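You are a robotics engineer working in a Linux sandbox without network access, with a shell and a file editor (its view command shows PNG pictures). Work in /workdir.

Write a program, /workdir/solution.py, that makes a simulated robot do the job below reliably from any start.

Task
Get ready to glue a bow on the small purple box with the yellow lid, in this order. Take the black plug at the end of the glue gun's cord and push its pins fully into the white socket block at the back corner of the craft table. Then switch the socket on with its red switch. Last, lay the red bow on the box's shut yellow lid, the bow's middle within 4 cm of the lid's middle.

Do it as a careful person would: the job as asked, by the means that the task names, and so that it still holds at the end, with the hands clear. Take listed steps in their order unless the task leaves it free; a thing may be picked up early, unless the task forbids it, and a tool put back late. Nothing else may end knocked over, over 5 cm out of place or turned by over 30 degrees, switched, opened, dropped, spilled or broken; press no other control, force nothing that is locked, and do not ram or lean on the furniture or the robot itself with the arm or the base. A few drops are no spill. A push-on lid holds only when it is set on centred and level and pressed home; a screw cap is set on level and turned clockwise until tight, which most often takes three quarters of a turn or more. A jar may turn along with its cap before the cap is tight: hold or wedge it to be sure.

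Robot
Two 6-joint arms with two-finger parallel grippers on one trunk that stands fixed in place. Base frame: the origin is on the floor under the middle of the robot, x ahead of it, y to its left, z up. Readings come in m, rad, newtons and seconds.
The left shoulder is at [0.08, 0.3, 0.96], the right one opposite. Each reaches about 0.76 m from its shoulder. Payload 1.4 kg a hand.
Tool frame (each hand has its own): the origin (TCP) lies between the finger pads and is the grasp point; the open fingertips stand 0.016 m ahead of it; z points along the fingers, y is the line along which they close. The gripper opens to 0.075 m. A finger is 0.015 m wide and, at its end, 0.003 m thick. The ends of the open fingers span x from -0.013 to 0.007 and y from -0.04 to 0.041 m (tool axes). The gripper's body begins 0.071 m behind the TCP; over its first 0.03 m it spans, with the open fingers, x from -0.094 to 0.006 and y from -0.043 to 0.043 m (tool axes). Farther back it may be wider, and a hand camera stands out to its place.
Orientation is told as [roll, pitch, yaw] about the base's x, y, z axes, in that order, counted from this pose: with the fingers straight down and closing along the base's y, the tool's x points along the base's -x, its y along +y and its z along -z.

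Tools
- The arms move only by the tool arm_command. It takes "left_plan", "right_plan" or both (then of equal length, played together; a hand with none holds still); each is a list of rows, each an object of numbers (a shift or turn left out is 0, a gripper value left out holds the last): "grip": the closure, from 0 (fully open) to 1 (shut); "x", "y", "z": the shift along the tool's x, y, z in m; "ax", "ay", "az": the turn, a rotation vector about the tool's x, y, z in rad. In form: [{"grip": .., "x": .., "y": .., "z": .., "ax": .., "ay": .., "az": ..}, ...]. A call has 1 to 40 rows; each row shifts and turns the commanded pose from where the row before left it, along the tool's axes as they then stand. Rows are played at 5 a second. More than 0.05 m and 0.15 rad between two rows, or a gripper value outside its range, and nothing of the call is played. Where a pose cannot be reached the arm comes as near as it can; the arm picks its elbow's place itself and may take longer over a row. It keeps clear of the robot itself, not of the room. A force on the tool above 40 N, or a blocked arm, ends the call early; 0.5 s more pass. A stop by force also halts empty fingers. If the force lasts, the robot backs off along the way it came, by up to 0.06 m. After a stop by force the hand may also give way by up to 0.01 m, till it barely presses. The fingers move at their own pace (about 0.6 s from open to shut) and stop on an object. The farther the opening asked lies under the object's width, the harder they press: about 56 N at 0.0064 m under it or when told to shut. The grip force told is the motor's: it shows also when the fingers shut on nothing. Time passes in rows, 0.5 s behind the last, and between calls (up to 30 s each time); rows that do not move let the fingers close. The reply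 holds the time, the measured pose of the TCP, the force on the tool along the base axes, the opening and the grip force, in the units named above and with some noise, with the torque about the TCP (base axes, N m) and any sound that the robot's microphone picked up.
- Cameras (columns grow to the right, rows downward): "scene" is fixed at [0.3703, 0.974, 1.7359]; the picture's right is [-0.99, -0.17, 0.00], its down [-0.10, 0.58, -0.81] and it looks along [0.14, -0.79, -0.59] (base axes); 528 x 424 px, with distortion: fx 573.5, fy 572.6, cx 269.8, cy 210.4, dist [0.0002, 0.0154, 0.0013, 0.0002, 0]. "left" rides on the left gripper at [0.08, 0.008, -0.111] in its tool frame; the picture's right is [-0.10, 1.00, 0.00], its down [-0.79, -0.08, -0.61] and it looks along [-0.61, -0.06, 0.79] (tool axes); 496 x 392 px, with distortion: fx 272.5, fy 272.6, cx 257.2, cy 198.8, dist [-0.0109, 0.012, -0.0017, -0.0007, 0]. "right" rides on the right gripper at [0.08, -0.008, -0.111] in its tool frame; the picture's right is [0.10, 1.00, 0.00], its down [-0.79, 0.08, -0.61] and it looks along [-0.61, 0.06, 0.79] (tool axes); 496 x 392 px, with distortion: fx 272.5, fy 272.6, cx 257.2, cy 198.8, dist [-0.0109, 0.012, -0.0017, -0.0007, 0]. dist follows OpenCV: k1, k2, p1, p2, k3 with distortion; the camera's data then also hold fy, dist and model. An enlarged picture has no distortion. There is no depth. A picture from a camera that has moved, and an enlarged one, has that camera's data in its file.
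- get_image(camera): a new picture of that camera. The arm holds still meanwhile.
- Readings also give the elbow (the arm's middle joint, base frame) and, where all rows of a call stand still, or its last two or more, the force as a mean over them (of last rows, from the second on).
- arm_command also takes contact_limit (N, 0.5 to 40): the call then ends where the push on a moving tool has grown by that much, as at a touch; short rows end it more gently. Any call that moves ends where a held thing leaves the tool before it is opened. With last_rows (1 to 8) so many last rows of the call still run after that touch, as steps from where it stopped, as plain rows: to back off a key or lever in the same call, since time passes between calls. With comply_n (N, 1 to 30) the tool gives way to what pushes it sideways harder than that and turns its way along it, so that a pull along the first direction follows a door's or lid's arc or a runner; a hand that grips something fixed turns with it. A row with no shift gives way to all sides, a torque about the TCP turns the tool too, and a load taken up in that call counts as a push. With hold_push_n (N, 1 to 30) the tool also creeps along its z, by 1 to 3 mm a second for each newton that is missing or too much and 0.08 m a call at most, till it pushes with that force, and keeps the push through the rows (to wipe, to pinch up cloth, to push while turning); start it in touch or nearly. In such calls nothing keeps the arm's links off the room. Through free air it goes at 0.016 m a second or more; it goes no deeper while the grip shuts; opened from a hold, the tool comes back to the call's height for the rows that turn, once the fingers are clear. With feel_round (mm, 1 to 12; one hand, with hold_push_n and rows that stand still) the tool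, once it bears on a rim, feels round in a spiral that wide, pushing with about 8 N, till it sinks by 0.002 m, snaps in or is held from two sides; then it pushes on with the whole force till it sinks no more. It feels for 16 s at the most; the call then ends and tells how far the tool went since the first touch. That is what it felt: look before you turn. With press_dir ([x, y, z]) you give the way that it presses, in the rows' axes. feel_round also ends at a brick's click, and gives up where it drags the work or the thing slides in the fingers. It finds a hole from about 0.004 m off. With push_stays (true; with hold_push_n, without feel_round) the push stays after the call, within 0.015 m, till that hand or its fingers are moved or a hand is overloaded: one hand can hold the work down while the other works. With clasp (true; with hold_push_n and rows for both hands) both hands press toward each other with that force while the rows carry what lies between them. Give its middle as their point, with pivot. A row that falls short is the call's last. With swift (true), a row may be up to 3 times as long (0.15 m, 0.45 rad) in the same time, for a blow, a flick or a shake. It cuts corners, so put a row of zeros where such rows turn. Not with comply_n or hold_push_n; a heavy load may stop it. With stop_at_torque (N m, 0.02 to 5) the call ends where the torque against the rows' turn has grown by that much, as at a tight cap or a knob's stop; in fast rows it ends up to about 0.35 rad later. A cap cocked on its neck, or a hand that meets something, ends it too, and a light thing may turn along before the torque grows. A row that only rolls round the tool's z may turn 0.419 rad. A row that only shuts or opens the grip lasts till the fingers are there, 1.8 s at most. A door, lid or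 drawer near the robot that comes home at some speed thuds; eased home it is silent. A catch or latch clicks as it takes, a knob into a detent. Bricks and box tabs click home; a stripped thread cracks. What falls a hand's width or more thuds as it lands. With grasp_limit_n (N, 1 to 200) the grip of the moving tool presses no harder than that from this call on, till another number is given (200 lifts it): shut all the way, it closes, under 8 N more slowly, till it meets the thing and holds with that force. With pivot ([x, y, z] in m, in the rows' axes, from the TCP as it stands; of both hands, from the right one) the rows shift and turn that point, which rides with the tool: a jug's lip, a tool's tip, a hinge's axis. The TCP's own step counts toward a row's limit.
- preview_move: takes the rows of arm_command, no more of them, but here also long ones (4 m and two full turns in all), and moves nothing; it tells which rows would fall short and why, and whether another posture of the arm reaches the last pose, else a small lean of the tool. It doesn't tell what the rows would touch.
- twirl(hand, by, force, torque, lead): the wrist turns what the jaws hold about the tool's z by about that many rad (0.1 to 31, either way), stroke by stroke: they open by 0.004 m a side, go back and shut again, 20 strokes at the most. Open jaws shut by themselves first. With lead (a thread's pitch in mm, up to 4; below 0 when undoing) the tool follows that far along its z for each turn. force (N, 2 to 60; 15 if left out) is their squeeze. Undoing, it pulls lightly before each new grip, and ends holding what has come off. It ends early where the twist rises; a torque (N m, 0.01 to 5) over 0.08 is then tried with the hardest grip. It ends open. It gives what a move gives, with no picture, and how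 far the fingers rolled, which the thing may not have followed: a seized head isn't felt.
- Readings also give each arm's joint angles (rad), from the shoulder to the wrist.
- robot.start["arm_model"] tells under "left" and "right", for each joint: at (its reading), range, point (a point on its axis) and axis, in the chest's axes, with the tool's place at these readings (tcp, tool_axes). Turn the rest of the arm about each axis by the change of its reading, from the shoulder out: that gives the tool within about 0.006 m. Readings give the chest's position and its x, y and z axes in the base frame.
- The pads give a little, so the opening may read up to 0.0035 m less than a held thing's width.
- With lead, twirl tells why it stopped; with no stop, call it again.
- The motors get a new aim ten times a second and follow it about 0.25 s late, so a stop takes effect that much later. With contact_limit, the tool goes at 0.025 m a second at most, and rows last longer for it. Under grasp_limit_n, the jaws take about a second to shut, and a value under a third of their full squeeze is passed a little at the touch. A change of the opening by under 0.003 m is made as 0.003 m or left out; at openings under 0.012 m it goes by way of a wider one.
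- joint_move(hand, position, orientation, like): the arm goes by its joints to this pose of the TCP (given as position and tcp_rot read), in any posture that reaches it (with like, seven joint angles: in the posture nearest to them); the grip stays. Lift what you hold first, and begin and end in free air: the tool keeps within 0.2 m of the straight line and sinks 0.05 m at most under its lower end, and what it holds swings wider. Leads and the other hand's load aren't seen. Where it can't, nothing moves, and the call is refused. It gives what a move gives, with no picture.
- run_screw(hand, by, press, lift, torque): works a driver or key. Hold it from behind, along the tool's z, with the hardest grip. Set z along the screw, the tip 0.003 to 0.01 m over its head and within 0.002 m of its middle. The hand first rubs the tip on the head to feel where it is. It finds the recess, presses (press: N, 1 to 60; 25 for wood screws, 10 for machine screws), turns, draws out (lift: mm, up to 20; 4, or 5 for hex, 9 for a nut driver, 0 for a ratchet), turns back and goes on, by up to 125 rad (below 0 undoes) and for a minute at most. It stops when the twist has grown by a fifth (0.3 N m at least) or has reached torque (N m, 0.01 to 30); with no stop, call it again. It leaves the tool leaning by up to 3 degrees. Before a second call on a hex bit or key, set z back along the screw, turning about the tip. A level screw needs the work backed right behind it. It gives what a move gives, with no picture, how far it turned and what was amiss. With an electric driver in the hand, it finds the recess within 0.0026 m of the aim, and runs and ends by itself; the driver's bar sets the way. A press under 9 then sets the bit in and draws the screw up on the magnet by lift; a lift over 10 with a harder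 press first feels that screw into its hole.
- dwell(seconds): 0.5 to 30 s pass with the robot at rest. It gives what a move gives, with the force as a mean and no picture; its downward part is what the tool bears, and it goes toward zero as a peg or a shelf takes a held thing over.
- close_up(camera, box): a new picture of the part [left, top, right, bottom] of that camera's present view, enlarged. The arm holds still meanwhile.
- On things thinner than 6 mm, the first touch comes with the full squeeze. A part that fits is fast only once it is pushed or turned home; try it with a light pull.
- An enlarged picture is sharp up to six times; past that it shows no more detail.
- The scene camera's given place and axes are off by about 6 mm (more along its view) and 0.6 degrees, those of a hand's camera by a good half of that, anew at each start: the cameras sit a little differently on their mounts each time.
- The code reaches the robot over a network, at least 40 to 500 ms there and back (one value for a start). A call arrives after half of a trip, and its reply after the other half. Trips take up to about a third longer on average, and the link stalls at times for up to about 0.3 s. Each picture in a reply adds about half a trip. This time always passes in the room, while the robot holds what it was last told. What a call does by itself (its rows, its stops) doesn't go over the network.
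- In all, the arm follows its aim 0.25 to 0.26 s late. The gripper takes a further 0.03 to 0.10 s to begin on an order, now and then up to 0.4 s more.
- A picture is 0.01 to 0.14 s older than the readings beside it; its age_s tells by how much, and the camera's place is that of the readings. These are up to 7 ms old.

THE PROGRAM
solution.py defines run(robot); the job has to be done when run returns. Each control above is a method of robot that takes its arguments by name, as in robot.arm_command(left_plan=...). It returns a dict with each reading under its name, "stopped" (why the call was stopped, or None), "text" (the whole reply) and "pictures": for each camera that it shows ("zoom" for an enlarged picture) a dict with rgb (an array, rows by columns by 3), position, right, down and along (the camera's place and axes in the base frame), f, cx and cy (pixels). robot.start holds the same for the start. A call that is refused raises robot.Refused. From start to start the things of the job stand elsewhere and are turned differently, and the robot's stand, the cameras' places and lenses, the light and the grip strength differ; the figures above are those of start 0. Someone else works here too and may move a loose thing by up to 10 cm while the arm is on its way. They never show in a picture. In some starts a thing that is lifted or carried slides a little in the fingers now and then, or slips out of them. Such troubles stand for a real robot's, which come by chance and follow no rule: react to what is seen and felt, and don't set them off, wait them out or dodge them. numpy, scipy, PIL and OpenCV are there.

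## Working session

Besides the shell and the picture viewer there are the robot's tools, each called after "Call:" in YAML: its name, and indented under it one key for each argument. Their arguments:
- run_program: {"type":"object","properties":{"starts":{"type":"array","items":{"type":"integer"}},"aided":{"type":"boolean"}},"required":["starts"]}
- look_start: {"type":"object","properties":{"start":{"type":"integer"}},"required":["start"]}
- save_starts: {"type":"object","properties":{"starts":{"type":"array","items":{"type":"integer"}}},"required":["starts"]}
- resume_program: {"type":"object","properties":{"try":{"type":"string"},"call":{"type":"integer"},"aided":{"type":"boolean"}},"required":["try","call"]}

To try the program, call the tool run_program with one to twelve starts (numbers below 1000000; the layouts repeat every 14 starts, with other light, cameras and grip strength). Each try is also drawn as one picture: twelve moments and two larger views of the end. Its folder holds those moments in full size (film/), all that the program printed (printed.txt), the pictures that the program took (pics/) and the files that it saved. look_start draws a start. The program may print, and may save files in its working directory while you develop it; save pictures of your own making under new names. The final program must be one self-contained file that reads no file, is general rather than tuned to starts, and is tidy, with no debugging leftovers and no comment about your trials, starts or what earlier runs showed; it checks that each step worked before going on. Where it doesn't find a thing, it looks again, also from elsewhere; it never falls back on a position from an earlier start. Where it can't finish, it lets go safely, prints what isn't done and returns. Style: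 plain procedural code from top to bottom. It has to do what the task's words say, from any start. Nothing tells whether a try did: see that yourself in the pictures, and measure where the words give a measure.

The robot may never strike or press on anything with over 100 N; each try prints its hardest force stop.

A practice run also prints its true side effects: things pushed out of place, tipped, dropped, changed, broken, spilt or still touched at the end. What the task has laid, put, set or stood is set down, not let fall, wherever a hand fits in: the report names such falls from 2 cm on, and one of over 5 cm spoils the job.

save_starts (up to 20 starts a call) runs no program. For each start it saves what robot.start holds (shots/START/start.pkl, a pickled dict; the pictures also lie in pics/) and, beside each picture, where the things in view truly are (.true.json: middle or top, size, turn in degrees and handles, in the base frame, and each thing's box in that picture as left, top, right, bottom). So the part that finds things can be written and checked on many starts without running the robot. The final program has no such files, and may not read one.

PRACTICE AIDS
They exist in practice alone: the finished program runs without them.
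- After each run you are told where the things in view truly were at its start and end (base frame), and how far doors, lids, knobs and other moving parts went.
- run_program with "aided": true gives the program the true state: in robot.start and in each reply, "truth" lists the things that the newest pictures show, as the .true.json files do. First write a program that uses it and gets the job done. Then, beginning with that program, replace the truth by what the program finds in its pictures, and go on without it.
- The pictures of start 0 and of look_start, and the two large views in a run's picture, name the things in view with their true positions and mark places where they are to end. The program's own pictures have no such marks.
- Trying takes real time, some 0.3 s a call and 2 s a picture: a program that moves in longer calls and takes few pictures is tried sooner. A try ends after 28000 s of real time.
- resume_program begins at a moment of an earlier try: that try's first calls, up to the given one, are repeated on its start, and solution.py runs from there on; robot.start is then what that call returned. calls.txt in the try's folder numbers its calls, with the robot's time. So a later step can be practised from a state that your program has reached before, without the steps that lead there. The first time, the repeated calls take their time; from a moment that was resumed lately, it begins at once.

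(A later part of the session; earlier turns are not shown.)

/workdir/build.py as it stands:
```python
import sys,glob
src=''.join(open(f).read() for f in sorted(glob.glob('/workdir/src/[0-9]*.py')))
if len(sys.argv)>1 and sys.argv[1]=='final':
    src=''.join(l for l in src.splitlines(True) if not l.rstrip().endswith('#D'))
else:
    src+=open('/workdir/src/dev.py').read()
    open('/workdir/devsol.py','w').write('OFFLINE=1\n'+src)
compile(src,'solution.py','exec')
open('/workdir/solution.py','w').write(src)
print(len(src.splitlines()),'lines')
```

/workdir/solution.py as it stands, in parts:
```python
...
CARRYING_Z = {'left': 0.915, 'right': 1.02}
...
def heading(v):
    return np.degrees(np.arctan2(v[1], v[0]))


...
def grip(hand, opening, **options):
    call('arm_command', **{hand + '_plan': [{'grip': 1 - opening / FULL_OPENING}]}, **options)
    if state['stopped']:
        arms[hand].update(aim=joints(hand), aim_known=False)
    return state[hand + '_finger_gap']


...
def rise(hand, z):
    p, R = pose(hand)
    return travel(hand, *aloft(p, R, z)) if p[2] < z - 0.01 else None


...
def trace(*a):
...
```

```bash
cd /workdir && cat src/70_bow.py src/90_run.py src/dev.py; cat summ.py resume.py
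```

```text
# ---------------------------------------------------------------- the lid and the bow
# Each is a dict: 'at' is its middle, 'heading' that of its long side.

BOW_OPENING = 0.046


def see_lid(view):
    """The lid: the place where its rectangle best covers what is yellow at its height. None if it doesn't show."""
    cell = 0.004
    x, y = np.meshgrid(np.arange(0.1, 0.95, cell), np.arange(-0.8, 0.2, cell), indexing='ij')
    grid = np.stack([x, y, np.full_like(x, LID_Z)], -1)
    pixels = project(view, grid)
    yellow, black = (sample(colour_mask(view, name).astype(np.float32), pixels) for name in ('yellow', 'black'))
    plan = np.float32(np.where(yellow > 0.5, 1, -1.0 * (black < 0.5)) * in_picture(view, pixels))
    offsets = np.stack(np.meshgrid(*[np.arange(-36, 37) * cell] * 2, indexing='ij'), -1)
    best = (0, None)
    for yaw in range(0, 180, 3):
        outside = (np.abs(offsets @ about_z(yaw)[:2, :2]) - LID_HALF).max(-1)
        shape = np.float32(np.where(outside < 0, 1, -1.0 * (outside < 0.016)))
        score = cv2.filter2D(plan, -1, shape, borderType=cv2.BORDER_CONSTANT)
        score *= cv2.filter2D(np.float32(yellow), -1, np.float32(outside < 0)) > 0.3 * (outside < 0).sum()
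        if score.max() > best[0]:
            best = score.max(), dict(at=grid.reshape(-1, 3)[score.argmax()], heading=yaw)
    trace('see_lid', best[0] * cell ** 2 / (4 * LID_HALF.prod()), best[1], truth('keepsake box'))  #D
    return best[1] if best[0] * cell ** 2 > 0.45 * 4 * LID_HALF.prod() else None


def fit_lid(view, lid):
    """The view with its camera moved so that the lid's edges fall on their pictures; None if too few do."""
    axes, x = about_z(lid['heading']), np.zeros(6)
    outward = np.repeat([[1.0, 0, 0], [-1, 0, 0], [0, 1, 0], [0, -1, 0]], 20, 0)
    along = np.cross(UP, outward)
    points = lid['at'] + ((outward + along * np.tile(np.linspace(-0.85, 0.85, 20), 4)[:, None]) * np.r_[LID_HALF, 0]) @ axes.T
    outward, along = outward @ axes.T, along @ axes.T
    points -= np.outer(((view['t'] - points) * outward).sum(1) > 0, LID_THICKNESS * UP)
    yellow, black = (colour_mask(view, name).astype(np.float32) for name in ('yellow', 'black'))
    for reach in (0.025, 0.01, 0.004):
        steps = np.linspace(-reach, reach, 81)[:, None]
        pixels = project(moved(view, x), points[:, None] + steps * outward[:, None])
        inside = sample(yellow, pixels)
        index = np.cumsum(inside - 0.5, 1).argmax(1)
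        seen, beyond = (pixels[np.arange(80), np.clip(index + k, 0, 80)] for k in (0, 8))
        good = (index > 3) & (index < 77) & in_picture(view, beyond) & (sample(black, beyond) < 0.5)
        if good.sum() < 25:
            return None

        def misfit(x):
            edge = project(moved(view, x), points)
            line = unit(project(moved(view, x), points + 0.01 * along) - edge)
            return ((edge - seen)[:, 0] * line[:, 1] - (edge - seen)[:, 1] * line[:, 0])[good]

        x = robust_fit(misfit, x, [0.05] * 3 + [0.02] * 3, max(1, 300 * reach))
    fitting = (np.abs(misfit(x)) < 2).sum()
    trace('fit_lid', fitting, good.reshape(4, 20).sum(1), np.degrees(x[:3]), x[3:] * 1000)  #D
    return moved(view, x) if fitting >= 30 else None


def sight_lid():
    """Measure the lid with the right hand and correct its readings by it. Returns the lid and the view, or None."""
    view = whole_view('right')
    lid = see_lid(view)
    better = None if lid is None else fit_lid(view, lid)
    if better is None:
        return None
    correct_readings(view, better)
    drift = arms['right']['shift'] * [1, 1, 0]
    lid['at'], better['t'] = lid['at'] - drift, better['t'] - drift
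    arms['right']['shift'] -= drift
    trace('lid', lid, np.degrees(turn_vector(arms['right']['turn'])), arms['right']['shift'] * 1000)  #D
    return lid, better


def find_lid():
    spots = [(0.48, -0.43, LID_Z), (0.5, -0.28, LID_Z), (0.4, -0.52, LID_Z)]
    for distance, swing in ((0.3, 0), (0.33, 15), (0.28, -15)):
        near = search('right', spots, see_lid, 'the box')['at']
        cross_over('right', *look_pose('right', near, distance, swing), 1.03)
        sighted = sight_lid()
        if sighted is not None:
            return sighted
    raise GiveUp('the lid could not be measured')


def from_box(points, lid):
    """How far points lie from the box under this lid, its knob taken in."""
    offsets = (points - lid['at']) @ about_z(lid['heading'])
    offsets[..., :2] = np.abs(offsets[..., :2])
    return np.linalg.norm(np.maximum(offsets - np.r_[LID_HALF, 0], 0), axis=-1)


def see_bow(view, near, radius):
    """The bow, known by its two red loops, on the level of a point that it lies near. None if it doesn't show."""
    found = blobs(view, colour_mask(view, 'red'), near[2], around(near, radius), 0.001, join=0.016)
    for b in found: trace('  red', b['at'], b['length'], b['width'], b['area'] * 1e4, b['heading'])  #D
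    found = [b for b in found if 0.045 < b['length'] < 0.095 and 0.012 < b['width'] < 0.5 * b['length']]
    trace('see_bow', len(found), truth('bow'))  #D
    return min(found, key=lambda b: np.linalg.norm(b['at'] - near), default=None)


def recognise_bow(view):
    for blob in blobs(view, colour_mask(view, 'red'), BOW_Z, (0.2, 0.8, -0.62, 0.25), join=0.016):
        if 2e-4 < blob['area'] < 2e-3:
            bow = see_bow(close_view(view['camera'], blob['at'], 0.07), blob['at'], 0.07)
            if bow is not None:
                return bow
    return None


def find_bow():
    """Find the bow on the chest, and measure it from close above with the right hand."""
    spots = [(0.5, -0.22, CHEST_Z), (0.6, -0.2, CHEST_Z), (0.42, -0.1, CHEST_Z), (0.55, -0.35, CHEST_Z)]
    for swing in (0, 20, -20):
        near = search('right', spots, recognise_bow, 'the red bow')['at']
        cross_over('right', *look_pose('right', near, 0.3, swing), 1.01)
        bow = see_bow(close_view('right', near, 0.08), near, 0.08) or recognise_bow(whole_view('right'))
        if bow is not None:
            return bow
    raise GiveUp('the red bow could not be measured')


def over_lid(lid, lean):
    """Tool axes for laying the bow on the lid, not pointing at its knob, and the lean that comes nearest to this one."""
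    straight = heading(lid['at'] - arms['right']['points'][0])
    off = (lid['heading'] - straight + 90) % 180 - 90
    azimuth = straight + np.sign(off) * max(abs(off) - 45, 0)
    while lean < 55 and room('right', lid['at'] + 0.05 * UP, leaning(azimuth, lean)) < 0.2:
        lean += 3
    return leaning(azimuth, lean), lean


def choose_bow_grasp(bow, lid):
    """How far the fingers' azimuth is turned from the bow's heading, and their lean."""
    least, options = over_lid(lid, 10)[1], []
    for skew in (0, 10, -10, 20, -20, 30, -30, 40, -40):
        for side in (0, 180):
            for lean in range(5, 50, 5):
                R = leaning(bow['heading'] + side + skew, lean)
                p = bow['at'] - BOW_HEIGHT * UP - R @ FINGERTIP
                balls, radii = hand_balls(p, R, BOW_OPENING)
                clearance = (from_box(balls, lid) - radii).min()
                spare = room('right', p + 0.01 * UP, R) if clearance > 0 else -1
                if spare > 0.05:
                    cost = (skew / 25) ** 2 + max(lean - 15, 0) / 15 + max(least - lean, 0) / 35
                    options.append((cost - 6 * min(spare, 0.3) - 150 * min(clearance, 0.018), side + skew, lean))
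    if not options:
        raise GiveUp('no grasp of the bow can be reached')
    return min(options)[1:]


def grasp_bow(bow, lid):
    """Set the open fingertips down on both sides of the bow's knot and shut them. Returns their lean, or None."""
    skew, lean = choose_bow_grasp(bow, lid)
    R, at = leaning(bow['heading'] + skew, lean), bow['at']
    trace('bow grasp', heading(R[:, 1]) - 90, skew % 180, lean)  #D

    def tool_at(height):
        return at + (height - BOW_HEIGHT) * UP - R @ FINGERTIP

    grip('right', BOW_OPENING)
    if cross_over('right', tool_at(0.07), R, 1.01):
        return None
    for height in (0.035, 0.014, 0.014, 0.014, None):
        bow = see_bow(close_view('right', at, 0.06), at, 0.06)
        if bow is None or np.linalg.norm(bow['at'] - at) > 0.04:
            return None
        at = bow['at']
        error = tool_at(0) - pose('right')[0]
        trace('bow error', error * 1000)  #D
        if height is None or np.linalg.norm(error) < 0.007:
            break
        if rise('right', tool_at(0.022)[2]) or travel('right', tool_at(height), R, pace=0.01):
            return None
        if height < 0.02:
            if not touch_down('right', tool_at(0), 0.02):
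                return None
            p, axes = pose('right')
            trace('touched', p + axes @ FINGERTIP, at)  #D
            arms['right']['shift'][2] += at[2] - BOW_HEIGHT - (p + axes @ FINGERTIP)[2]
    take_hold('right', grasp_limit_n=20)
    trace('gap', state['right_finger_gap'], state['right_finger_force'])  #D
    return lean if holds('right') else None


def set_bow_down(lid, lean):
    """Carry the bow to the middle of the lid and set it down there. Returns whether it did."""
    close = False
    for _ in range(8):
        R, lean = over_lid(lid, lean)
        p = lid['at'] - R @ FINGERTIP
        cross_over('right', p + 0.04 * UP if close else p - 0.12 * R[:, 2], R, 1.0 if close else 1.02)
        if not holds('right'):
            return False
        sighted = sight_lid()
        expected, lid = lid, (sighted or find_lid())[0]
        still = sighted is not None and np.linalg.norm(lid['at'] - expected['at']) < 0.025
        if close and still:
            p = lid['at'] - R @ FINGERTIP
            travel('right', p + 0.014 * UP, R, pace=0.01)
            return holds('right') and touch_down('right', p, 0.015) and holds('right')
        close = still
    return False


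def lay_bow():
    """Lay the bow on the lid and check its place; a bow that got away or lies too far out is taken up again."""
    laid = False
    for attempts_left in range(5, -1, -1):
        lid, view = find_lid()
        bow = see_bow(view, lid['at'] + BOW_HEIGHT * UP, 0.12)
        if bow is not None and from_box(bow['at'] - BOW_HEIGHT * UP, lid) > 0:
            bow = None
        trace('laid', bow and (bow['at'] - lid['at']) * 1000, laid)  #D
        if laid and bow is not None and np.linalg.norm((bow['at'] - lid['at'])[:2]) < 0.027:
            return
        if attempts_left:
            lean = grasp_bow(bow or find_bow(), lid)
            laid = lean is not None and set_bow_down(lid, lean)
            if laid:
                let_go('right')
            else:
                put_back('right')
    raise GiveUp('the bow got away too often')


def run(robot):
    robot = Recorder(robot)  #D
    set_up(robot)
    to_do = ['push the plug into the socket', 'switch the socket on', 'lay the bow on the lid']
    try:
        park('right')
        park('left')
        socket = find_socket()
        plug_in(socket)
        to_do.pop(0)
        switch_on(socket)
        to_do.pop(0)
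        park('left')
        lay_bow()
        to_do.pop(0)
        park('right')
        print('All done.')
    except (GiveUp, robot.Refused) as reason:
        print(f"Not done: {'; '.join(to_do)} ({reason}).")
        whole_view('scene'); whole_view('left')  #D
        for hand in arms:
            put_back(hand)
            park(hand)
    finally:  #D
        robot.save()  #D




import pickle, sys
np.set_printoptions(precision=4, suppress=True, linewidth=200)
TRUTH = {}
STEPS = ('plug', 'bow')
LOG = []
VERBOSE = 'OFFLINE' in globals()
PROBES = []


class Recorder:
    def __init__(self, robot):
        self.robot, self.start, self.Refused, self.n = robot, robot.start, robot.Refused, 0
        self.note(robot.start)

    def note(self, reply):
        for t in reply.get('truth') or []:
            if t['name'] != 'bow' or t['centre'][1] < 0.3:
                TRUTH[t['name']] = dict(t, n=self.n)

    def __getattr__(self, name):
        def method(**kw):
            reply = getattr(self.robot, name)(**kw)
            self.n += 1
            self.note(reply)
            extra = [l for l in reply['text'].split('\n') if not l.startswith(('left', 'right', 'chest', 'clock', 'stopped', 'stops so far', 'taken')) and 'times; it' not in l]
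            if extra: trace('   text:', extra)
            return reply
        return method

    def save(self):
        pickle.dump(PROBES, open('probes.pkl', 'wb'))
        open('trace.txt', 'w').write('\n'.join(LOG) + '\n')


def truth(name):
    t = TRUTH.get(name)
    return None if t is None else ' '.join(str(t.get(k)) for k in ('centre', 'yaw', 'tilt', 'foot_top_z', 'now') if k in t) + ('' if t['n'] == state['robot'].n else ' (old)')


def true_tips():
    t, s = TRUTH.get('glue gun plug'), TRUTH.get('table socket')
    if t is None or s is None: return None
    d = (np.array(t['centre']) - s['centre']) * 1000
    return f"[{d[0]:.0f} {d[1]:.0f} {(t['centre'][2] - 0.0215 - 0.802) * 1000:.1f}] yaw {t['yaw']:.0f} tilt {t['tilt']}"


def trace(*a):
    def f(x):
        if isinstance(x, np.ndarray): return '[' + ' '.join(f'{v:.1f}' if np.abs(x).max() > 1.2 else f'{v:.3f}' for v in x.ravel()) + ']'
        return f'{x:.3f}' if isinstance(x, (float, np.floating)) else str(x)
    line = ' '.join([f"#{getattr(state.get('robot'), 'n', 0)}", *map(f, a)])
    LOG.append(line)
    if VERBOSE: print(line)


def probed(fn):
    def wrapper(view, *a, **k):
        out = fn(view, *a, **k)
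        PROBES.append(dict(fn=fn.__name__, n=state['robot'].n, view=dict(view, rgb=np.round(view['rgb']).astype(np.uint8)), a=pickle.loads(pickle.dumps(a)), k=k,
                           out=dict(out, rgb=None) if isinstance(out, dict) and 'rgb' in out else out, truth=dict(TRUTH), arms=pickle.loads(pickle.dumps(arms))))
        return out
    return wrapper


if 'OFFLINE' not in globals():
    for _name in ('fit_plug', 'fit_socket', 'see_plug', 'see_holes', 'see_lid', 'fit_lid', 'see_bow', 'rocker_is_on'):
        if _name in globals(): globals()[_name] = probed(globals()[_name])
import sys,glob,re
for f in sorted(glob.glob(f'runs/{sys.argv[1]}_*/trace.txt')):
    L=open(f).read().split('\n'); c=lambda k: sum(1 for l in L if re.match(r'#\d+ +'+k,l))
    held=[float(l.split()[2]) for l in L if re.match(r'#\d+ held',l)]
    ch=[l.split(None,2)[2][:24] for l in L if re.match(r'#\d+ choice',l)]
    sp=[l.split()[3][:4] for l in L if re.match(r'#\d+ see_plug',l)]
    tips=[l for l in L if re.match(r'#\d+ tips',l)]
    laid=[l.split(None,2)[2] for l in L if re.match(r'#\d+ laid',l)]
    print(f[5:-10],'see',sp,ch,'grasp',c('grasp'),'tips',len(tips),'held',min(held,default=0),'tilt',tips and tips[-1].split('tilt')[-1][:3],'pressed',c('pressed'),'insock',c('in socket'),'rocker',c('rocker'),'bowgrasp',c('bow grasp'),'bowerr',c('bow error'),'lid',c('lid'),'stops',[ (l.split()[0],l.split()[2][0],'B' if 'blocked' in l else 'F' if 'force' in l else l[-60:]) for l in L if re.match(r'#\d+ stop',l)],laid[-1:],[l.split("'")[1][7:] for l in L if 'heard' in l])
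"""resume.py RUN N  < body  : solution.py whose run() restores the state at probe call N and runs body"""
import sys,pickle,base64,zlib,subprocess,re,numpy as np
run,n=sys.argv[1],int(sys.argv[2])
subprocess.run(['python3','build.py'])
P=pickle.load(open(f'runs/{run}/probes.pkl','rb'))
ps=[p for p in P if p['n']<=n]
socket=[p['a'][0] for p in ps if p['fn']=='fit_socket']
pl=[p for p in ps if p['fn']=='fit_plug']
import glob,json
cams={}
for c in ('left','right','scene'):
    import cv2
    j=json.load(open(f'runs/{run}/pics/000_{c}.json')); im=cv2.imread(f'runs/{run}/pics/000_{c}.png')
    d=pickle.load(open(f"shots/{int(run.split('start')[1])%14}/start.pkl",'rb'))['pictures'][c]
    d=dict(d,rgb=im*0); d.update({k:j[k] for k in d if k in j}); cams[c]=d
print('arms from call',ps[-1]['n'])
blob=base64.b64encode(zlib.compress(pickle.dumps(dict(arms=ps[-1]['arms'],socket=socket[-1] if socket else None,cams=cams,plug=(pl[-1]['out'][0],{k:v for k,v in pl[-1]['view'].items() if k!='rgb'}) if pl else None)))).decode()
body=''.join('        '+l for l in sys.stdin)
s=open('solution.py').read()+f'''
def run(robot):
    import base64, zlib
    globals()['VERBOSE'] = True
    robot = Recorder(robot); robot.n = {n}
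    B = pickle.loads(zlib.decompress(base64.b64decode("{blob}")))
    state.update(robot.start, robot=robot, cameras=B['cams']); arms.update(B['arms']); socket = B['socket']
    call('dwell', seconds=0.5)
    if B['plug']:
        (c, A), v = B['plug']; p, R = tool_of(v); held = (R.T @ (c - p), R.T @ A)
    try:
{body}
    except GiveUp as reason:
        print('not done:', reason)
    finally:
        robot.save()
'''
compile(s,'s','exec'); open('solution.py','w').write(s)
```

```bash
cd /workdir && cat > faults.py <<'EOF'

FAULTS = set(FAULT_LIST)
_direct, _enter, _setbow, _carry = direct_grasp, enter_holes, set_bow_down, carry_plug

def direct_grasp(plug, socket, least):
    if 'pass' in FAULTS:
        FAULTS.discard('pass'); trace('FAULT pass'); FAULTS.add('pass2'); FAULTS_YAW.append(heading(plug[1][:, 0])); return None
    if 'pass2' in FAULTS and least > 0.06 and abs((heading(plug[1][:, 0]) - FAULTS_YAW[0] + 180) % 360 - 180) < 30:
        return None
    return _direct(plug, socket, least)
FAULTS_YAW = []

def enter_holes(socket, held):
    if 'back' in FAULTS:
        FAULTS.discard('back'); trace('FAULT back'); return False
    if 'dropsock' in FAULTS:
        FAULTS.discard('dropsock'); trace('FAULT dropsock'); grip('left', 0.06); grip('left', 0)
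    return _enter(socket, held)

def carry_plug(socket, lean):
    if 'droplift' in FAULTS:
        FAULTS.discard('droplift'); trace('FAULT droplift'); rise('left', CARRYING_Z['left']); grip('left', 0.06); grip('left', 0)
    return _carry(socket, lean)

def set_bow_down(lid, lean):
    if 'dropbow' in FAULTS:
        FAULTS.discard('dropbow'); trace('FAULT dropbow'); rise('right', 0.9); grip('right', 0.05); grip('right', 0)
    return _setbow(lid, lean)
EOF
cat > mkfault.sh <<'EOF'
#!/bin/bash
python3 build.py && echo "FAULT_LIST = '$*'.split()" >> solution.py && cat faults.py >> solution.py
EOF
chmod +x mkfault.sh && ./mkfault.sh pass back dropbow && tail -5 solution.py
```

```text
1409 lines

def set_bow_down(lid, lean):
    if 'dropbow' in FAULTS:
        FAULTS.discard('dropbow'); trace('FAULT dropbow'); rise('right', 0.9); grip('right', 0.05); grip('right', 0)
    return _setbow(lid, lean)
```

Call:
run_program:
  starts: [84,86,89,91,93,96]
  aided: true

```text
start 84: the program ran to its end; ended at 424 s after 283 calls; force stops 0; side effects: none; picture: runs/022_start84/film.png
truly, at the start (base frame, m): glue gun plug middle [0.576, 0.032, 0.841], turned -101.0 degrees; table socket middle [0.68, 0.35, 0.791], turned -90.0 degrees; socket switch middle [0.68, 0.282, 0.803], turned to -11.0 degrees (shut -11.0, open 11.0); bow middle [0.523, -0.25, 0.825], turned 162.0 degrees; keepsake box middle [0.516, -0.433, 0.882], turned 171.0 degrees; glue gun cord middle [0.324, 0.332, 0.78]; ink pad middle [0.415, -0.2, 0.827], turned -93.0 degrees; hot glue stick middle [0.54, 0.47, 0.867], slid to 0.0 (shut 0.0, open 0.049); rubber stamp middle [0.42, -0.1, 0.851], turned -82.0 degrees; keepsake box drawer middle [0.519, -0.415, 0.842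], slid to 0.0 (shut 0.0, open 0.095); keepsake box lid middle [0.517, -0.429, 0.948], turned to -0.0 degrees (shut 0.0, open 110.0); glue gun middle [0.54, 0.554, 0.815], turned 90.0 degrees; glue gun trigger middle [0.54, 0.547, 0.807], turned to -0.0 degrees (shut 0.0, open 24.0); top craft chest drawer middle [0.502, -0.18, 0.697], slid to 0.0 (shut 0.0, open 0.353); stick-on gem middle [0.545, -0.13, 0.825], turned -90.0 degrees; backing card middle [0.545, -0.107, 0.82], turned -90.0 degrees
truly, at the end (base frame, m): glue gun plug middle [0.68, 0.35, 0.805], turned -90.0 degrees; table socket middle [0.68, 0.35, 0.791], turned -90.0 degrees; socket switch middle [0.68, 0.282, 0.803], turned to 11.0 degrees (shut -11.0, open 11.0); bow middle [0.51, -0.434, 0.956], turned 164.0 degrees; keepsake box middle [0.516, -0.434, 0.882], turned 171.0 degrees; keepsake box lid middle [0.517, -0.43, 0.948], turned to -0.0 degrees (shut 0.0, open 110.0); keepsake box drawer middle [0.519, -0.416, 0.842], slid to 0.0 (shut 0.0, open 0.095); ink pad middle [0.415, -0.2, 0.827], turned -93.0 degrees; glue gun cord middle [0.348, 0.413, 0.767]; hot glue stick middle [0.54, 0.47, 0.867], slid to 0.0 (shut 0.0, open 0.049); rubber stamp middle [0.42, -0.1, 0.851], turned -82.0 degrees; glue gun middle [0.54, 0.554, 0.815], turned 90.0 degrees; glue gun trigger middle [0.54, 0.547, 0.807], turned to -0.0 degrees (shut 0.0, open 24.0); stick-on gem middle [0.545, -0.13, 0.825], turned -90.0 degrees; backing card middle [0.545, -0.107, 0.82], turned -90.0 degrees; stick-on gem middle [0.545, -0.085, 0.825], turned -90.0 degrees
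truly, parts that move: socket switch turns from -11 (shut) to 11 (open) degrees: -11 at the start, -11 to 11 on the way, 11 at the end; hot glue stick slides from 0 (shut) to 49 (open) mm: 0 at the start, 0 to 0 on the way, 0 at the end; keepsake box drawer slides from 0 (shut) to 95 (open) mm: 0 at the start, 0 to 0 on the way, 0 at the end; keepsake box lid turns from 0 (shut) to 110 (open) degrees: -0 at the start, -0 to -0 on the way, -0 at the end; glue gun trigger turns from 0 (shut) to 24 (open) degrees: -0 at the start, -0 to -0 on the way, -0 at the end; top craft chest drawer slides from 0 (shut) to 353 (open) mm: 0 at the start, 0 to 0 on the way, 0 at the end; small spray bottle trigger turns from 0 (shut) to 20 (open) degrees: -0 at the start, -0 to -0 on the way, -0 at the end; dial turns from 0 (shut) to 355 (open) degrees: 0 at the start, 0 to 0 on the way, 0 at the end
All done.

start 86: the program ran to its end; ended at 455 s after 268 calls; force stops 0; side effects: none; picture: runs/022_start86/film.png
truly, at the start (base frame, m): glue gun plug middle [0.391, 0.03, 0.841], turned -28.0 degrees; table socket middle [0.63, 0.35, 0.791], turned -90.0 degrees; socket switch middle [0.63, 0.282, 0.803], turned to -11.0 degrees (shut -11.0, open 11.0); bow middle [0.501, -0.23, 0.825], turned -4.0 degrees; keepsake box middle [0.444, -0.415, 0.882], turned 17.0 degrees; ink pad middle [0.365, -0.2, 0.827], turned -93.0 degrees; rubber stamp middle [0.37, -0.1, 0.851], turned -82.0 degrees; stick-on gem middle [0.495, -0.13, 0.825], turned -90.0 degrees; backing card middle [0.495, -0.107, 0.82], turned -90.0 degrees; stick-on gem middle [0.495, -0.085, 0.825], turned -90.0 degrees; hot glue stick middle [0.49, 0.47, 0.867], slid to 0.0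 (shut 0.0, open 0.049); top craft chest drawer middle [0.452, -0.18, 0.697], slid to 0.0 (shut 0.0, open 0.353); keepsake box lid middle [0.445, -0.419, 0.948], turned to -0.0 degrees (shut 0.0, open 110.0); glue gun cord middle [0.216, 0.315, 0.776]; glue gun middle [0.49, 0.554, 0.815], turned 90.0 degrees; sponge middle [0.62, -0.12, 0.836]
truly, at the end (base frame, m): glue gun plug middle [0.63, 0.35, 0.805], turned -90.0 degrees; table socket middle [0.63, 0.35, 0.791], turned -90.0 degrees; socket switch middle [0.63, 0.282, 0.803], turned to 11.0 degrees (shut -11.0, open 11.0); bow middle [0.443, -0.416, 0.956], turned -12.0 degrees; keepsake box middle [0.444, -0.415, 0.882], turned 17.0 degrees; keepsake box lid middle [0.445, -0.419, 0.948], turned to -0.0 degrees (shut 0.0, open 110.0); ink pad middle [0.365, -0.2, 0.827], turned -93.0 degrees; glue gun cord middle [0.306, 0.427, 0.767]; rubber stamp middle [0.37, -0.1, 0.851], turned -82.0 degrees; stick-on gem middle [0.495, -0.13, 0.825], turned -90.0 degrees; backing card middle [0.495, -0.107, 0.82], turned -90.0 degrees; stick-on gem middle [0.495, -0.085, 0.825], turned -90.0 degrees; dial middle [0.67, -0.23, 0.868], turned to 0.0 degrees (shut 0.0, open 355.0); paint bottle middle [0.648, -0.225, 1.336], turned -90.0 degrees; kitchen timer middle [0.67, -0.23, 0.837], turned -90.0 degrees; glue bottle middle [0.67, -0.33, 1.377], turned -84.0 degrees
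truly, parts that move: socket switch turns from -11 (shut) to 11 (open) degrees: -11 at the start, -11 to 11 on the way, 11 at the end; hot glue stick slides from 0 (shut) to 49 (open) mm: 0 at the start, 0 to 0 on the way, 0 at the end; top craft chest drawer slides from 0 (shut) to 353 (open) mm: 0 at the start, 0 to 0 on the way, 0 at the end; keepsake box lid turns from 0 (shut) to 110 (open) degrees: -0 at the start, -0 to -0 on the way, -0 at the end; dial turns from 0 (shut) to 355 (open) degrees: 0 at the start, 0 to 0 on the way, 0 at the end; small spray bottle trigger turns from 0 (shut) to 20 (open) degrees: -0 at the start, -0 to -0 on the way, -0 at the end
All done.

start 89: the program ran to its end; ended at 496 s after 299 calls; force stops 0; side effects: none; picture: runs/022_start89/film.png
truly, at the start (base frame, m): glue gun plug middle [0.445, 0.138, 0.841], turned 163.0 degrees; table socket middle [0.63, 0.35, 0.791], turned -90.0 degrees; socket switch middle [0.63, 0.282, 0.803], turned to -11.0 degrees (shut -11.0, open 11.0); bow middle [0.51, -0.214, 0.825], turned 48.0 degrees; keepsake box middle [0.438, -0.476, 0.882], turned -108.0 degrees; ink pad middle [0.365, -0.2, 0.827], turned -93.0 degrees; stick-on gem middle [0.495, -0.13, 0.825], turned -90.0 degrees; glue gun cord middle [0.27, 0.37, 0.769]; dial middle [0.67, -0.23, 0.868], turned to 0.0 degrees (shut 0.0, open 355.0); keepsake box drawer middle [0.421, -0.47, 0.842], slid to 0.0 (shut 0.0, open 0.095); kitchen timer middle [0.67, -0.23, 0.837], turned -90.0 degrees; hot glue stick middle [0.49, 0.47, 0.867], slid to 0.0 (shut 0.0, open 0.049); keepsake box lid middle [0.434, -0.475, 0.948], turned to -0.0 degrees (shut 0.0, open 110.0); backing card middle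 [0.495, -0.107, 0.82], turned -90.0 degrees; top craft chest drawer middle [0.452, -0.18, 0.697], slid to 0.0 (shut 0.0, open 0.353); stick-on gem middle [0.495, -0.085, 0.825], turned -90.0 degrees
truly, at the end (base frame, m): glue gun plug middle [0.63, 0.35, 0.805], turned -90.0 degrees; table socket middle [0.63, 0.35, 0.791], turned -90.0 degrees; socket switch middle [0.63, 0.282, 0.803], turned to 11.0 degrees (shut -11.0, open 11.0); bow middle [0.439, -0.484, 0.956], turned -64.0 degrees; keepsake box middle [0.441, -0.475, 0.882], turned -108.0 degrees; keepsake box lid middle [0.437, -0.474, 0.948], turned to -0.0 degrees (shut 0.0, open 110.0); keepsake box drawer middle [0.424, -0.47, 0.842], slid to 0.0 (shut 0.0, open 0.095); ink pad middle [0.365, -0.2, 0.827], turned -93.0 degrees; glue gun cord middle [0.296, 0.373, 0.765]; rubber stamp middle [0.37, -0.1, 0.851], turned -82.0 degrees; stick-on gem middle [0.495, -0.13, 0.825], turned -90.0 degrees; backing card middle [0.495, -0.107, 0.82], turned -90.0 degrees; stick-on gem middle [0.495, -0.085, 0.825], turned -90.0 degrees; dial middle [0.67, -0.23, 0.868], turned to 0.0 degrees (shut 0.0, open 355.0); top craft chest drawer middle [0.452, -0.18, 0.697], slid to 0.0 (shut 0.0, open 0.353); kitchen timer middle [0.67, -0.23, 0.837], turned -90.0 degrees
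truly, parts that move: socket switch turns from -11 (shut) to 11 (open) degrees: -11 at the start, -11 to 11 on the way, 11 at the end; dial turns from 0 (shut) to 355 (open) degrees: 0 at the start, 0 to 0 on the way, 0 at the end; keepsake box drawer slides from 0 (shut) to 95 (open) mm: 0 at the start, 0 to 0 on the way, 0 at the end; hot glue stick slides from 0 (shut) to 49 (open) mm: 0 at the start, 0 to 0 on the way, 0 at the end; keepsake box lid turns from 0 (shut) to 110 (open) degrees: -0 at the start, -0 to -0 on the way, -0 at the end; top craft chest drawer slides from 0 (shut) to 353 (open) mm: 0 at the start, 0 to 0 on the way, 0 at the end; glue gun trigger turns from 0 (shut) to 24 (open) degrees: -0 at the start, -0 to -0 on the way, -0 at the end; small spray bottle trigger turns from 0 (shut) to 20 (open) degrees: -0 at the start, -0 to -0 on the way, -0 at the end
All done.

start 91: the program ran to its end; ended at 366 s after 260 calls; force stops 0; side effects: none; picture: runs/022_start91/film.png
truly, at the start (base frame, m): glue gun plug middle [0.535, 0.14, 0.841], turned 154.0 degrees; table socket middle [0.68, 0.4, 0.791], turned -90.0 degrees; socket switch middle [0.68, 0.332, 0.803], turned to -11.0 degrees (shut -11.0, open 11.0); bow middle [0.426, -0.27, 0.825], turned -45.0 degrees; keepsake box middle [0.624, -0.43, 0.882], turned -82.0 degrees; ink pad middle [0.415, -0.15, 0.827], turned -93.0 degrees; glue gun cord middle [0.335, 0.409, 0.775]; keepsake box drawer middle [0.606, -0.433, 0.842], slid to 0.0 (shut 0.0, open 0.095); rubber stamp middle [0.42, -0.05, 0.851], turned -82.0 degrees; hot glue stick middle [0.54, 0.52, 0.867], slid to 0.0 (shut 0.0, open 0.049); keepsake box lid middle [0.62, -0.431,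 0.948], turned to -0.0 degrees (shut 0.0, open 110.0); stick-on gem middle [0.545, -0.08, 0.825], turned -90.0 degrees; top craft chest drawer middle [0.502, -0.13, 0.697], slid to 0.0 (shut 0.0, open 0.353); backing card middle [0.545, -0.057, 0.82], turned -90.0 degrees; stick-on gem middle [0.545, -0.035, 0.825], turned -90.0 degrees; glue gun middle [0.54, 0.604, 0.815], turned 90.0 degrees
truly, at the end (base frame, m): glue gun plug middle [0.68, 0.4, 0.805], turned 90.0 degrees; table socket middle [0.68, 0.4, 0.791], turned -90.0 degrees; socket switch middle [0.68, 0.332, 0.803], turned to 11.0 degrees (shut -11.0, open 11.0); bow middle [0.621, -0.425, 0.956], turned -36.0 degrees; keepsake box middle [0.622, -0.429, 0.882], turned -82.0 degrees; keepsake box lid middle [0.619, -0.429, 0.948], turned to -0.0 degrees (shut 0.0, open 110.0); ink pad middle [0.415, -0.15, 0.827], turned -93.0 degrees; glue gun cord middle [0.447, 0.469, 0.766]; keepsake box drawer middle [0.605, -0.431, 0.842], slid to 0.0001 (shut 0.0, open 0.095); rubber stamp middle [0.42, -0.05, 0.851], turned -82.0 degrees; stick-on gem middle [0.545, -0.08, 0.825], turned -90.0 degrees; backing card middle [0.545, -0.057, 0.82], turned -90.0 degrees
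truly, parts that move: socket switch turns from -11 (shut) to 11 (open) degrees: -11 at the start, -11 to 11 on the way, 11 at the end; keepsake box drawer slides from 0 (shut) to 95 (open) mm: 0 at the start, 0 to 0.1 on the way, 0.1 at the end; hot glue stick slides from 0 (shut) to 49 (open) mm: 0 at the start, 0 to 0 on the way, 0 at the end; keepsake box lid turns from 0 (shut) to 110 (open) degrees: -0 at the start, -0 to -0 on the way, -0 at the end; top craft chest drawer slides from 0 (shut) to 353 (open) mm: 0 at the start, 0 to 0 on the way, 0 at the end; small spray bottle trigger turns from 0 (shut) to 20 (open) degrees: -0 at the start, -0 to -0 on the way, -0 at the end; dial turns from 0 (shut) to 355 (open) degrees: 0 at the start, 0 to 0 on the way, 0 at the end
All done.

start 93: the program ran to its end; ended at 314 s after 277 calls; force stops 0; side effects: none; picture: runs/022_start93/film.png
truly, at the start (base frame, m): glue gun plug middle [0.425, 0.114, 0.841], turned 54.0 degrees; table socket middle [0.63, 0.35, 0.791], turned -90.0 degrees; socket switch middle [0.63, 0.282, 0.803], turned to -11.0 degrees (shut -11.0, open 11.0); bow middle [0.479, -0.18, 0.825], turned -8.0 degrees; keepsake box middle [0.471, -0.418, 0.882], turned -15.0 degrees; ink pad middle [0.365, -0.2, 0.827], turned -93.0 degrees; rubber stamp middle [0.37, -0.1, 0.851], turned -82.0 degrees; glue gun cord middle [0.304, 0.347, 0.777]; stick-on gem middle [0.495, -0.13, 0.825], turned -90.0 degrees; backing card middle [0.495, -0.107, 0.82], turned -90.0 degrees; stick-on gem middle [0.495, -0.085, 0.825], turned -90.0 degrees; hot glue stick middle [0.49, 0.47, 0.867], slid to 0.0 (shut 0.0, open 0.049); top craft chest drawer middle [0.452, -0.18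, 0.697], slid to 0.0 (shut 0.0, open 0.353); keepsake box lid middle [0.47, -0.422, 0.948], turned to -0.0 degrees (shut 0.0, open 110.0); glue gun middle [0.49, 0.554, 0.815], turned 90.0 degrees; sponge middle [0.62, -0.12, 0.836]
truly, at the end (base frame, m): glue gun plug middle [0.63, 0.35, 0.805], turned 90.0 degrees; table socket middle [0.63, 0.35, 0.791], turned -90.0 degrees; socket switch middle [0.63, 0.282, 0.803], turned to 11.0 degrees (shut -11.0, open 11.0); bow middle [0.47, -0.418, 0.956], turned -19.0 degrees; keepsake box middle [0.471, -0.417, 0.882], turned -15.0 degrees; keepsake box lid middle [0.47, -0.421, 0.948], turned to -0.0 degrees (shut 0.0, open 110.0); hot glue stick middle [0.49, 0.47, 0.867], slid to 0.0 (shut 0.0, open 0.049); ink pad middle [0.365, -0.2, 0.827], turned -93.0 degrees; glue gun cord middle [0.38, 0.418, 0.768]; glue gun middle [0.49, 0.554, 0.815], turned 90.0 degrees; rubber stamp middle [0.37, -0.1, 0.851], turned -82.0 degrees; stick-on gem middle [0.495, -0.13, 0.825], turned -90.0 degrees; backing card middle [0.495, -0.107, 0.82], turned -90.0 degrees; stick-on gem middle [0.495, -0.085, 0.825], turned -90.0 degrees; dial middle [0.67, -0.23, 0.868], turned to 0.0 degrees (shut 0.0, open 355.0); paint bottle middle [0.648, -0.225, 1.336], turned -90.0 degrees
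truly, parts that move: socket switch turns from -11 (shut) to 11 (open) degrees: -11 at the start, -11 to 11 on the way, 11 at the end; hot glue stick slides from 0 (shut) to 49 (open) mm: 0 at the start, 0 to 0 on the way, 0 at the end; top craft chest drawer slides from 0 (shut) to 353 (open) mm: 0 at the start, 0 to 0 on the way, 0 at the end; keepsake box lid turns from 0 (shut) to 110 (open) degrees: -0 at the start, -0 to -0 on the way, -0 at the end; small spray bottle trigger turns from 0 (shut) to 20 (open) degrees: -0 at the start, -0 to -0 on the way, -0 at the end; dial turns from 0 (shut) to 355 (open) degrees: 0 at the start, 0 to 0 on the way, 0 at the end
All done.

start 96: the program ran to its end; ended at 352 s after 261 calls; force stops 0; side effects: none; picture: runs/022_start96/film.png
truly, at the start (base frame, m): glue gun plug middle [0.49, 0.012, 0.841], turned -162.0 degrees; table socket middle [0.63, 0.35, 0.791], turned -90.0 degrees; socket switch middle [0.63, 0.282, 0.803], turned to -11.0 degrees (shut -11.0, open 11.0); bow middle [0.525, -0.239, 0.825], turned 102.0 degrees; keepsake box middle [0.493, -0.4, 0.882], turned 5.0 degrees; ink pad middle [0.365, -0.2, 0.827], turned -93.0 degrees; rubber stamp middle [0.37, -0.1, 0.851], turned -82.0 degrees; glue gun cord middle [0.276, 0.338, 0.778]; backing card middle [0.495, -0.107, 0.82], turned -90.0 degrees; stick-on gem middle [0.495, -0.085, 0.825], turned -90.0 degrees; hot glue stick middle [0.49, 0.47, 0.867], slid to 0.0 (shut 0.0, open 0.049); top craft chest drawer middle [0.452, -0.18, 0.697], slid to 0.0 (shut 0.0, open 0.353); keepsake box lid middle [0.493, -0.404, 0.948], turned to -0.0 degrees (shut 0.0, open 110.0); sponge middle [0.62, -0.12, 0.836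]; glue gun middle [0.49, 0.554, 0.815], turned 90.0 degrees; glue gun trigger middle [0.49, 0.547, 0.807], turned to -0.0 degrees (shut 0.0, open 24.0)
truly, at the end (base frame, m): glue gun plug middle [0.63, 0.35, 0.805], turned -90.0 degrees; table socket middle [0.63, 0.35, 0.791], turned -90.0 degrees; socket switch middle [0.63, 0.282, 0.803], turned to 11.0 degrees (shut -11.0, open 11.0); bow middle [0.492, -0.406, 0.956], turned 170.0 degrees; keepsake box middle [0.493, -0.4, 0.882], turned 5.0 degrees; keepsake box lid middle [0.493, -0.404, 0.948], turned to -0.0 degrees (shut 0.0, open 110.0); hot glue stick middle [0.49, 0.47, 0.867], slid to 0.0 (shut 0.0, open 0.049); ink pad middle [0.365, -0.2, 0.827], turned -93.0 degrees; glue gun cord middle [0.288, 0.403, 0.768]; glue gun middle [0.49, 0.554, 0.815], turned 90.0 degrees; rubber stamp middle [0.37, -0.1, 0.851], turned -82.0 degrees; stick-on gem middle [0.495, -0.13, 0.825], turned -90.0 degrees; backing card middle [0.495, -0.107, 0.82], turned -90.0 degrees; alcohol bottle cap middle [0.26, 0.71, 0.863], turned -100.0 degrees; stick-on gem middle [0.495, -0.085, 0.825], turned -90.0 degrees; dial middle [0.67, -0.23, 0.868], turned to 0.0 degrees (shut 0.0, open 355.0)
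truly, parts that move: socket switch turns from -11 (shut) to 11 (open) degrees: -11 at the start, -11 to 11 on the way, 11 at the end; hot glue stick slides from 0 (shut) to 49 (open) mm: 0 at the start, 0 to 0 on the way, 0 at the end; top craft chest drawer slides from 0 (shut) to 353 (open) mm: 0 at the start, 0 to 0 on the way, 0 at the end; keepsake box lid turns from 0 (shut) to 110 (open) degrees: -0 at the start, -0 to -0 on the way, -0 at the end; glue gun trigger turns from 0 (shut) to 24 (open) degrees: -0 at the start, -0 to -0 on the way, -0 at the end; dial turns from 0 (shut) to 355 (open) degrees: 0 at the start, 0 to 0 on the way, 0 at the end; small spray bottle trigger turns from 0 (shut) to 20 (open) degrees: -0 at the start, -0 to -0 on the way, -0 at the end
All done.
```

```bash
cd /workdir; python3 summ.py 022 | cut -c1-420; grep -E "FAULT|choice|see_plug|down" runs/022_start86/trace.txt | cut -c1-200; ./mkfault.sh droplift dropsock
```

```text
022_start84 see ['0.49', '0.49', '0.93', '0.85', '0.38', '0.48', '0.21', '0.95', '0.91', '0.25', '0.26', '0.37', '0.90', '0.90'] ['0 50 (array([0.5764, 0.0', '0 42 None', '0 42 None'] grasp 13 tips 9 held 0.79 tilt  4  pressed 2 insock 2 rocker 2 bowgrasp 2 bowerr 6 lid 5 stops [('#149', 'l', 'B'), ('#150', 'l', 'B'), ('#172', 'l', 'B')] ['[-3.3 -1.9 7.0] True'] ['snap', 'click']
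022_start86 see ['0.93', '0.90', '0.65', '0.91', '0.38', '0.92', '0.23', '0.23', '0.32', '0.92', '0.41', '0.94'] ['180 20 (array([0.3872, 0', '0 36 None', '0 36 None'] grasp 18 tips 10 held 0.66 tilt  1  pressed 1 insock 1 rocker 2 bowgrasp 2 bowerr 6 lid 5 stops [('#147', 'l', 'B')] ['[-7.0 0.8 7.0] True'] ['snap', 'click']
022_start89 see ['0.94', '0.93', '0.27', '0.27', '0.18', '0.35', '0.47', '0.47', '0.28', '0.28', '0.91', '0.97', '0.41', '0.93', '0.45', '0.92'] ['180 10 (array([0.4435, 0', '180 36 None', '0 36 None'] grasp 16 tips 11 held 0.73 tilt  1  pressed 1 insock 1 rocker 2 bowgrasp 3 bowerr 8 lid 6 stops [('#144', 'l', 'B')] ['[-2.0 -8.9 7.0] True'] ['snap', 'click']
022_start91 see ['0.35', '0.39', '0.39', '0.22', '0.22', '0.95', '0.95', '0.92', '0.96', '0.92', '0.93'] ['180 30 (array([0.533 , 0', '180 48 None', '180 48 None'] grasp 17 tips 11 held 0.82 tilt  2  pressed 2 insock 1 rocker 2 bowgrasp 2 bowerr 6 lid 5 stops [('#146', 'l', 'B'), ('#147', 'l', 'B')] ['[-1.8 4.8 7.0] True'] ['snap', 'click']
022_start93 see ['0.94', '0.94', '0.38', '0.38', '0.91', '0.85', '0.86', '0.94'] ['180 30 (array([0.4203, 0', '180 36 None', '180 36 None'] grasp 18 tips 11 held 0.69 tilt  1  pressed 1 insock 1 rocker 2 bowgrasp 3 bowerr 7 lid 6 stops [('#149', 'l', 'B')] ['[1.9 1.3 7.0] True'] ['snap', 'click']
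022_start96 see ['0.94', '0.91', '0.22', '0.22', '0.44', '0.44', '0.92', '0.91', '0.98', '0.92'] ['0 40 (array([0.4905, 0.0', '0 36 None', '0 36 None'] grasp 13 tips 9 held 0.68 tilt  2  pressed 1 insock 1 rocker 2 bowgrasp 3 bowerr 7 lid 6 stops [('#133', 'l', 'B')] ['[-5.3 -2.3 7.0] True'] ['snap', 'click']
#15 see_plug 4 0.930 [0.393 0.031 0.862] -28.252 3.200 [0.391, 0.03, 0.841] -28.0 3 [0.819, 0.864]
#19 see_plug 4 0.900 [0.389 0.015 0.854] -28.033 5.986 [0.391, 0.03, 0.841] -28.0 3 [0.819, 0.864]
#19 FAULT pass
#19 choice 180 20 (array([0.3872, 0.0208, 0.8618]), np.float64(-78.03323025855296))
#57 down [20.9 18.1 14.8 11.7 7.0 3.7 -0.2 -2.5 -2.7 -3.0 -3.1 -3.5 -3.6 -3.7]
#62 see_plug 4 0.650 [0.405 0.036 0.855] -7.536 -0.541 [0.403, 0.028, 0.836] -10.0 45 [0.807, 0.865]
#62 see_plug 12 0.910 [0.405 0.034 0.851] -11.416 45.836 [0.403, 0.028, 0.836] -10.0 45 [0.807, 0.865]
#66 see_plug 4 0.380 [0.407 0.014 0.841] -329.695 8.099 [0.403, 0.028, 0.836] -10.0 45 [0.807, 0.865]
#66 see_plug 12 0.920 [0.402 0.020 0.845] -10.247 47.935 [0.403, 0.028, 0.836] -10.0 45 [0.807, 0.865]
#66 choice 0 36 None
#79 FAULT back
#94 down [19.9 15.6 12.1 8.5 3.4 0.0 -2.5 -2.8 -2.9 -3.2 -3.8 -3.9 -4.3]
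#99 see_plug 4 0.230 [0.136 -0.381 0.808] -180.572 -1.479 [0.407, 0.02, 0.836] -15.0 45 [0.807, 0.865] (old)
#99 see_plug 12 0.230 [0.136 -0.381 0.808] -180.572 -1.479 [0.407, 0.02, 0.836] -15.0 45 [0.807, 0.865] (old)
#105 see_plug 4 0.320 [0.414 0.011 0.843] -347.712 12.115 [0.407, 0.02, 0.836] -15.0 45 [0.807, 0.865]
#105 see_plug 12 0.920 [0.408 0.014 0.850] -14.700 46.948 [0.407, 0.02, 0.836] -15.0 45 [0.807, 0.865]
#108 see_plug 4 0.410 [0.403 0.021 0.857] -287.827 -3.723 [0.407, 0.02, 0.836] -15.0 45 [0.807, 0.865]
#108 see_plug 12 0.940 [0.406 0.011 0.846] -15.405 48.112 [0.407, 0.02, 0.836] -15.0 45 [0.807, 0.865]
#108 choice 0 36 None
#197 down [14.9 12.7 9.5 9.0 4.3 3.8 -1.3 -4.1 -7.3 -9.0 -9.1 -9.4 -9.6 -10.2 -10.5 -10.8]
#200 FAULT dropbow
#238 down [14.6 10.9 8.5 7.0 3.2 1.8 -0.3 -5.5 -7.5 -9.6 -9.9 -10.0 -10.3 -10.4 -11.0 -11.3]
#260 down [14.5 10.2 6.6 3.8 2.0 0.2 -4.4 -6.5 -6.9 -7.3 -7.7 -7.8 -7.9 -8.4]
1409 lines
```

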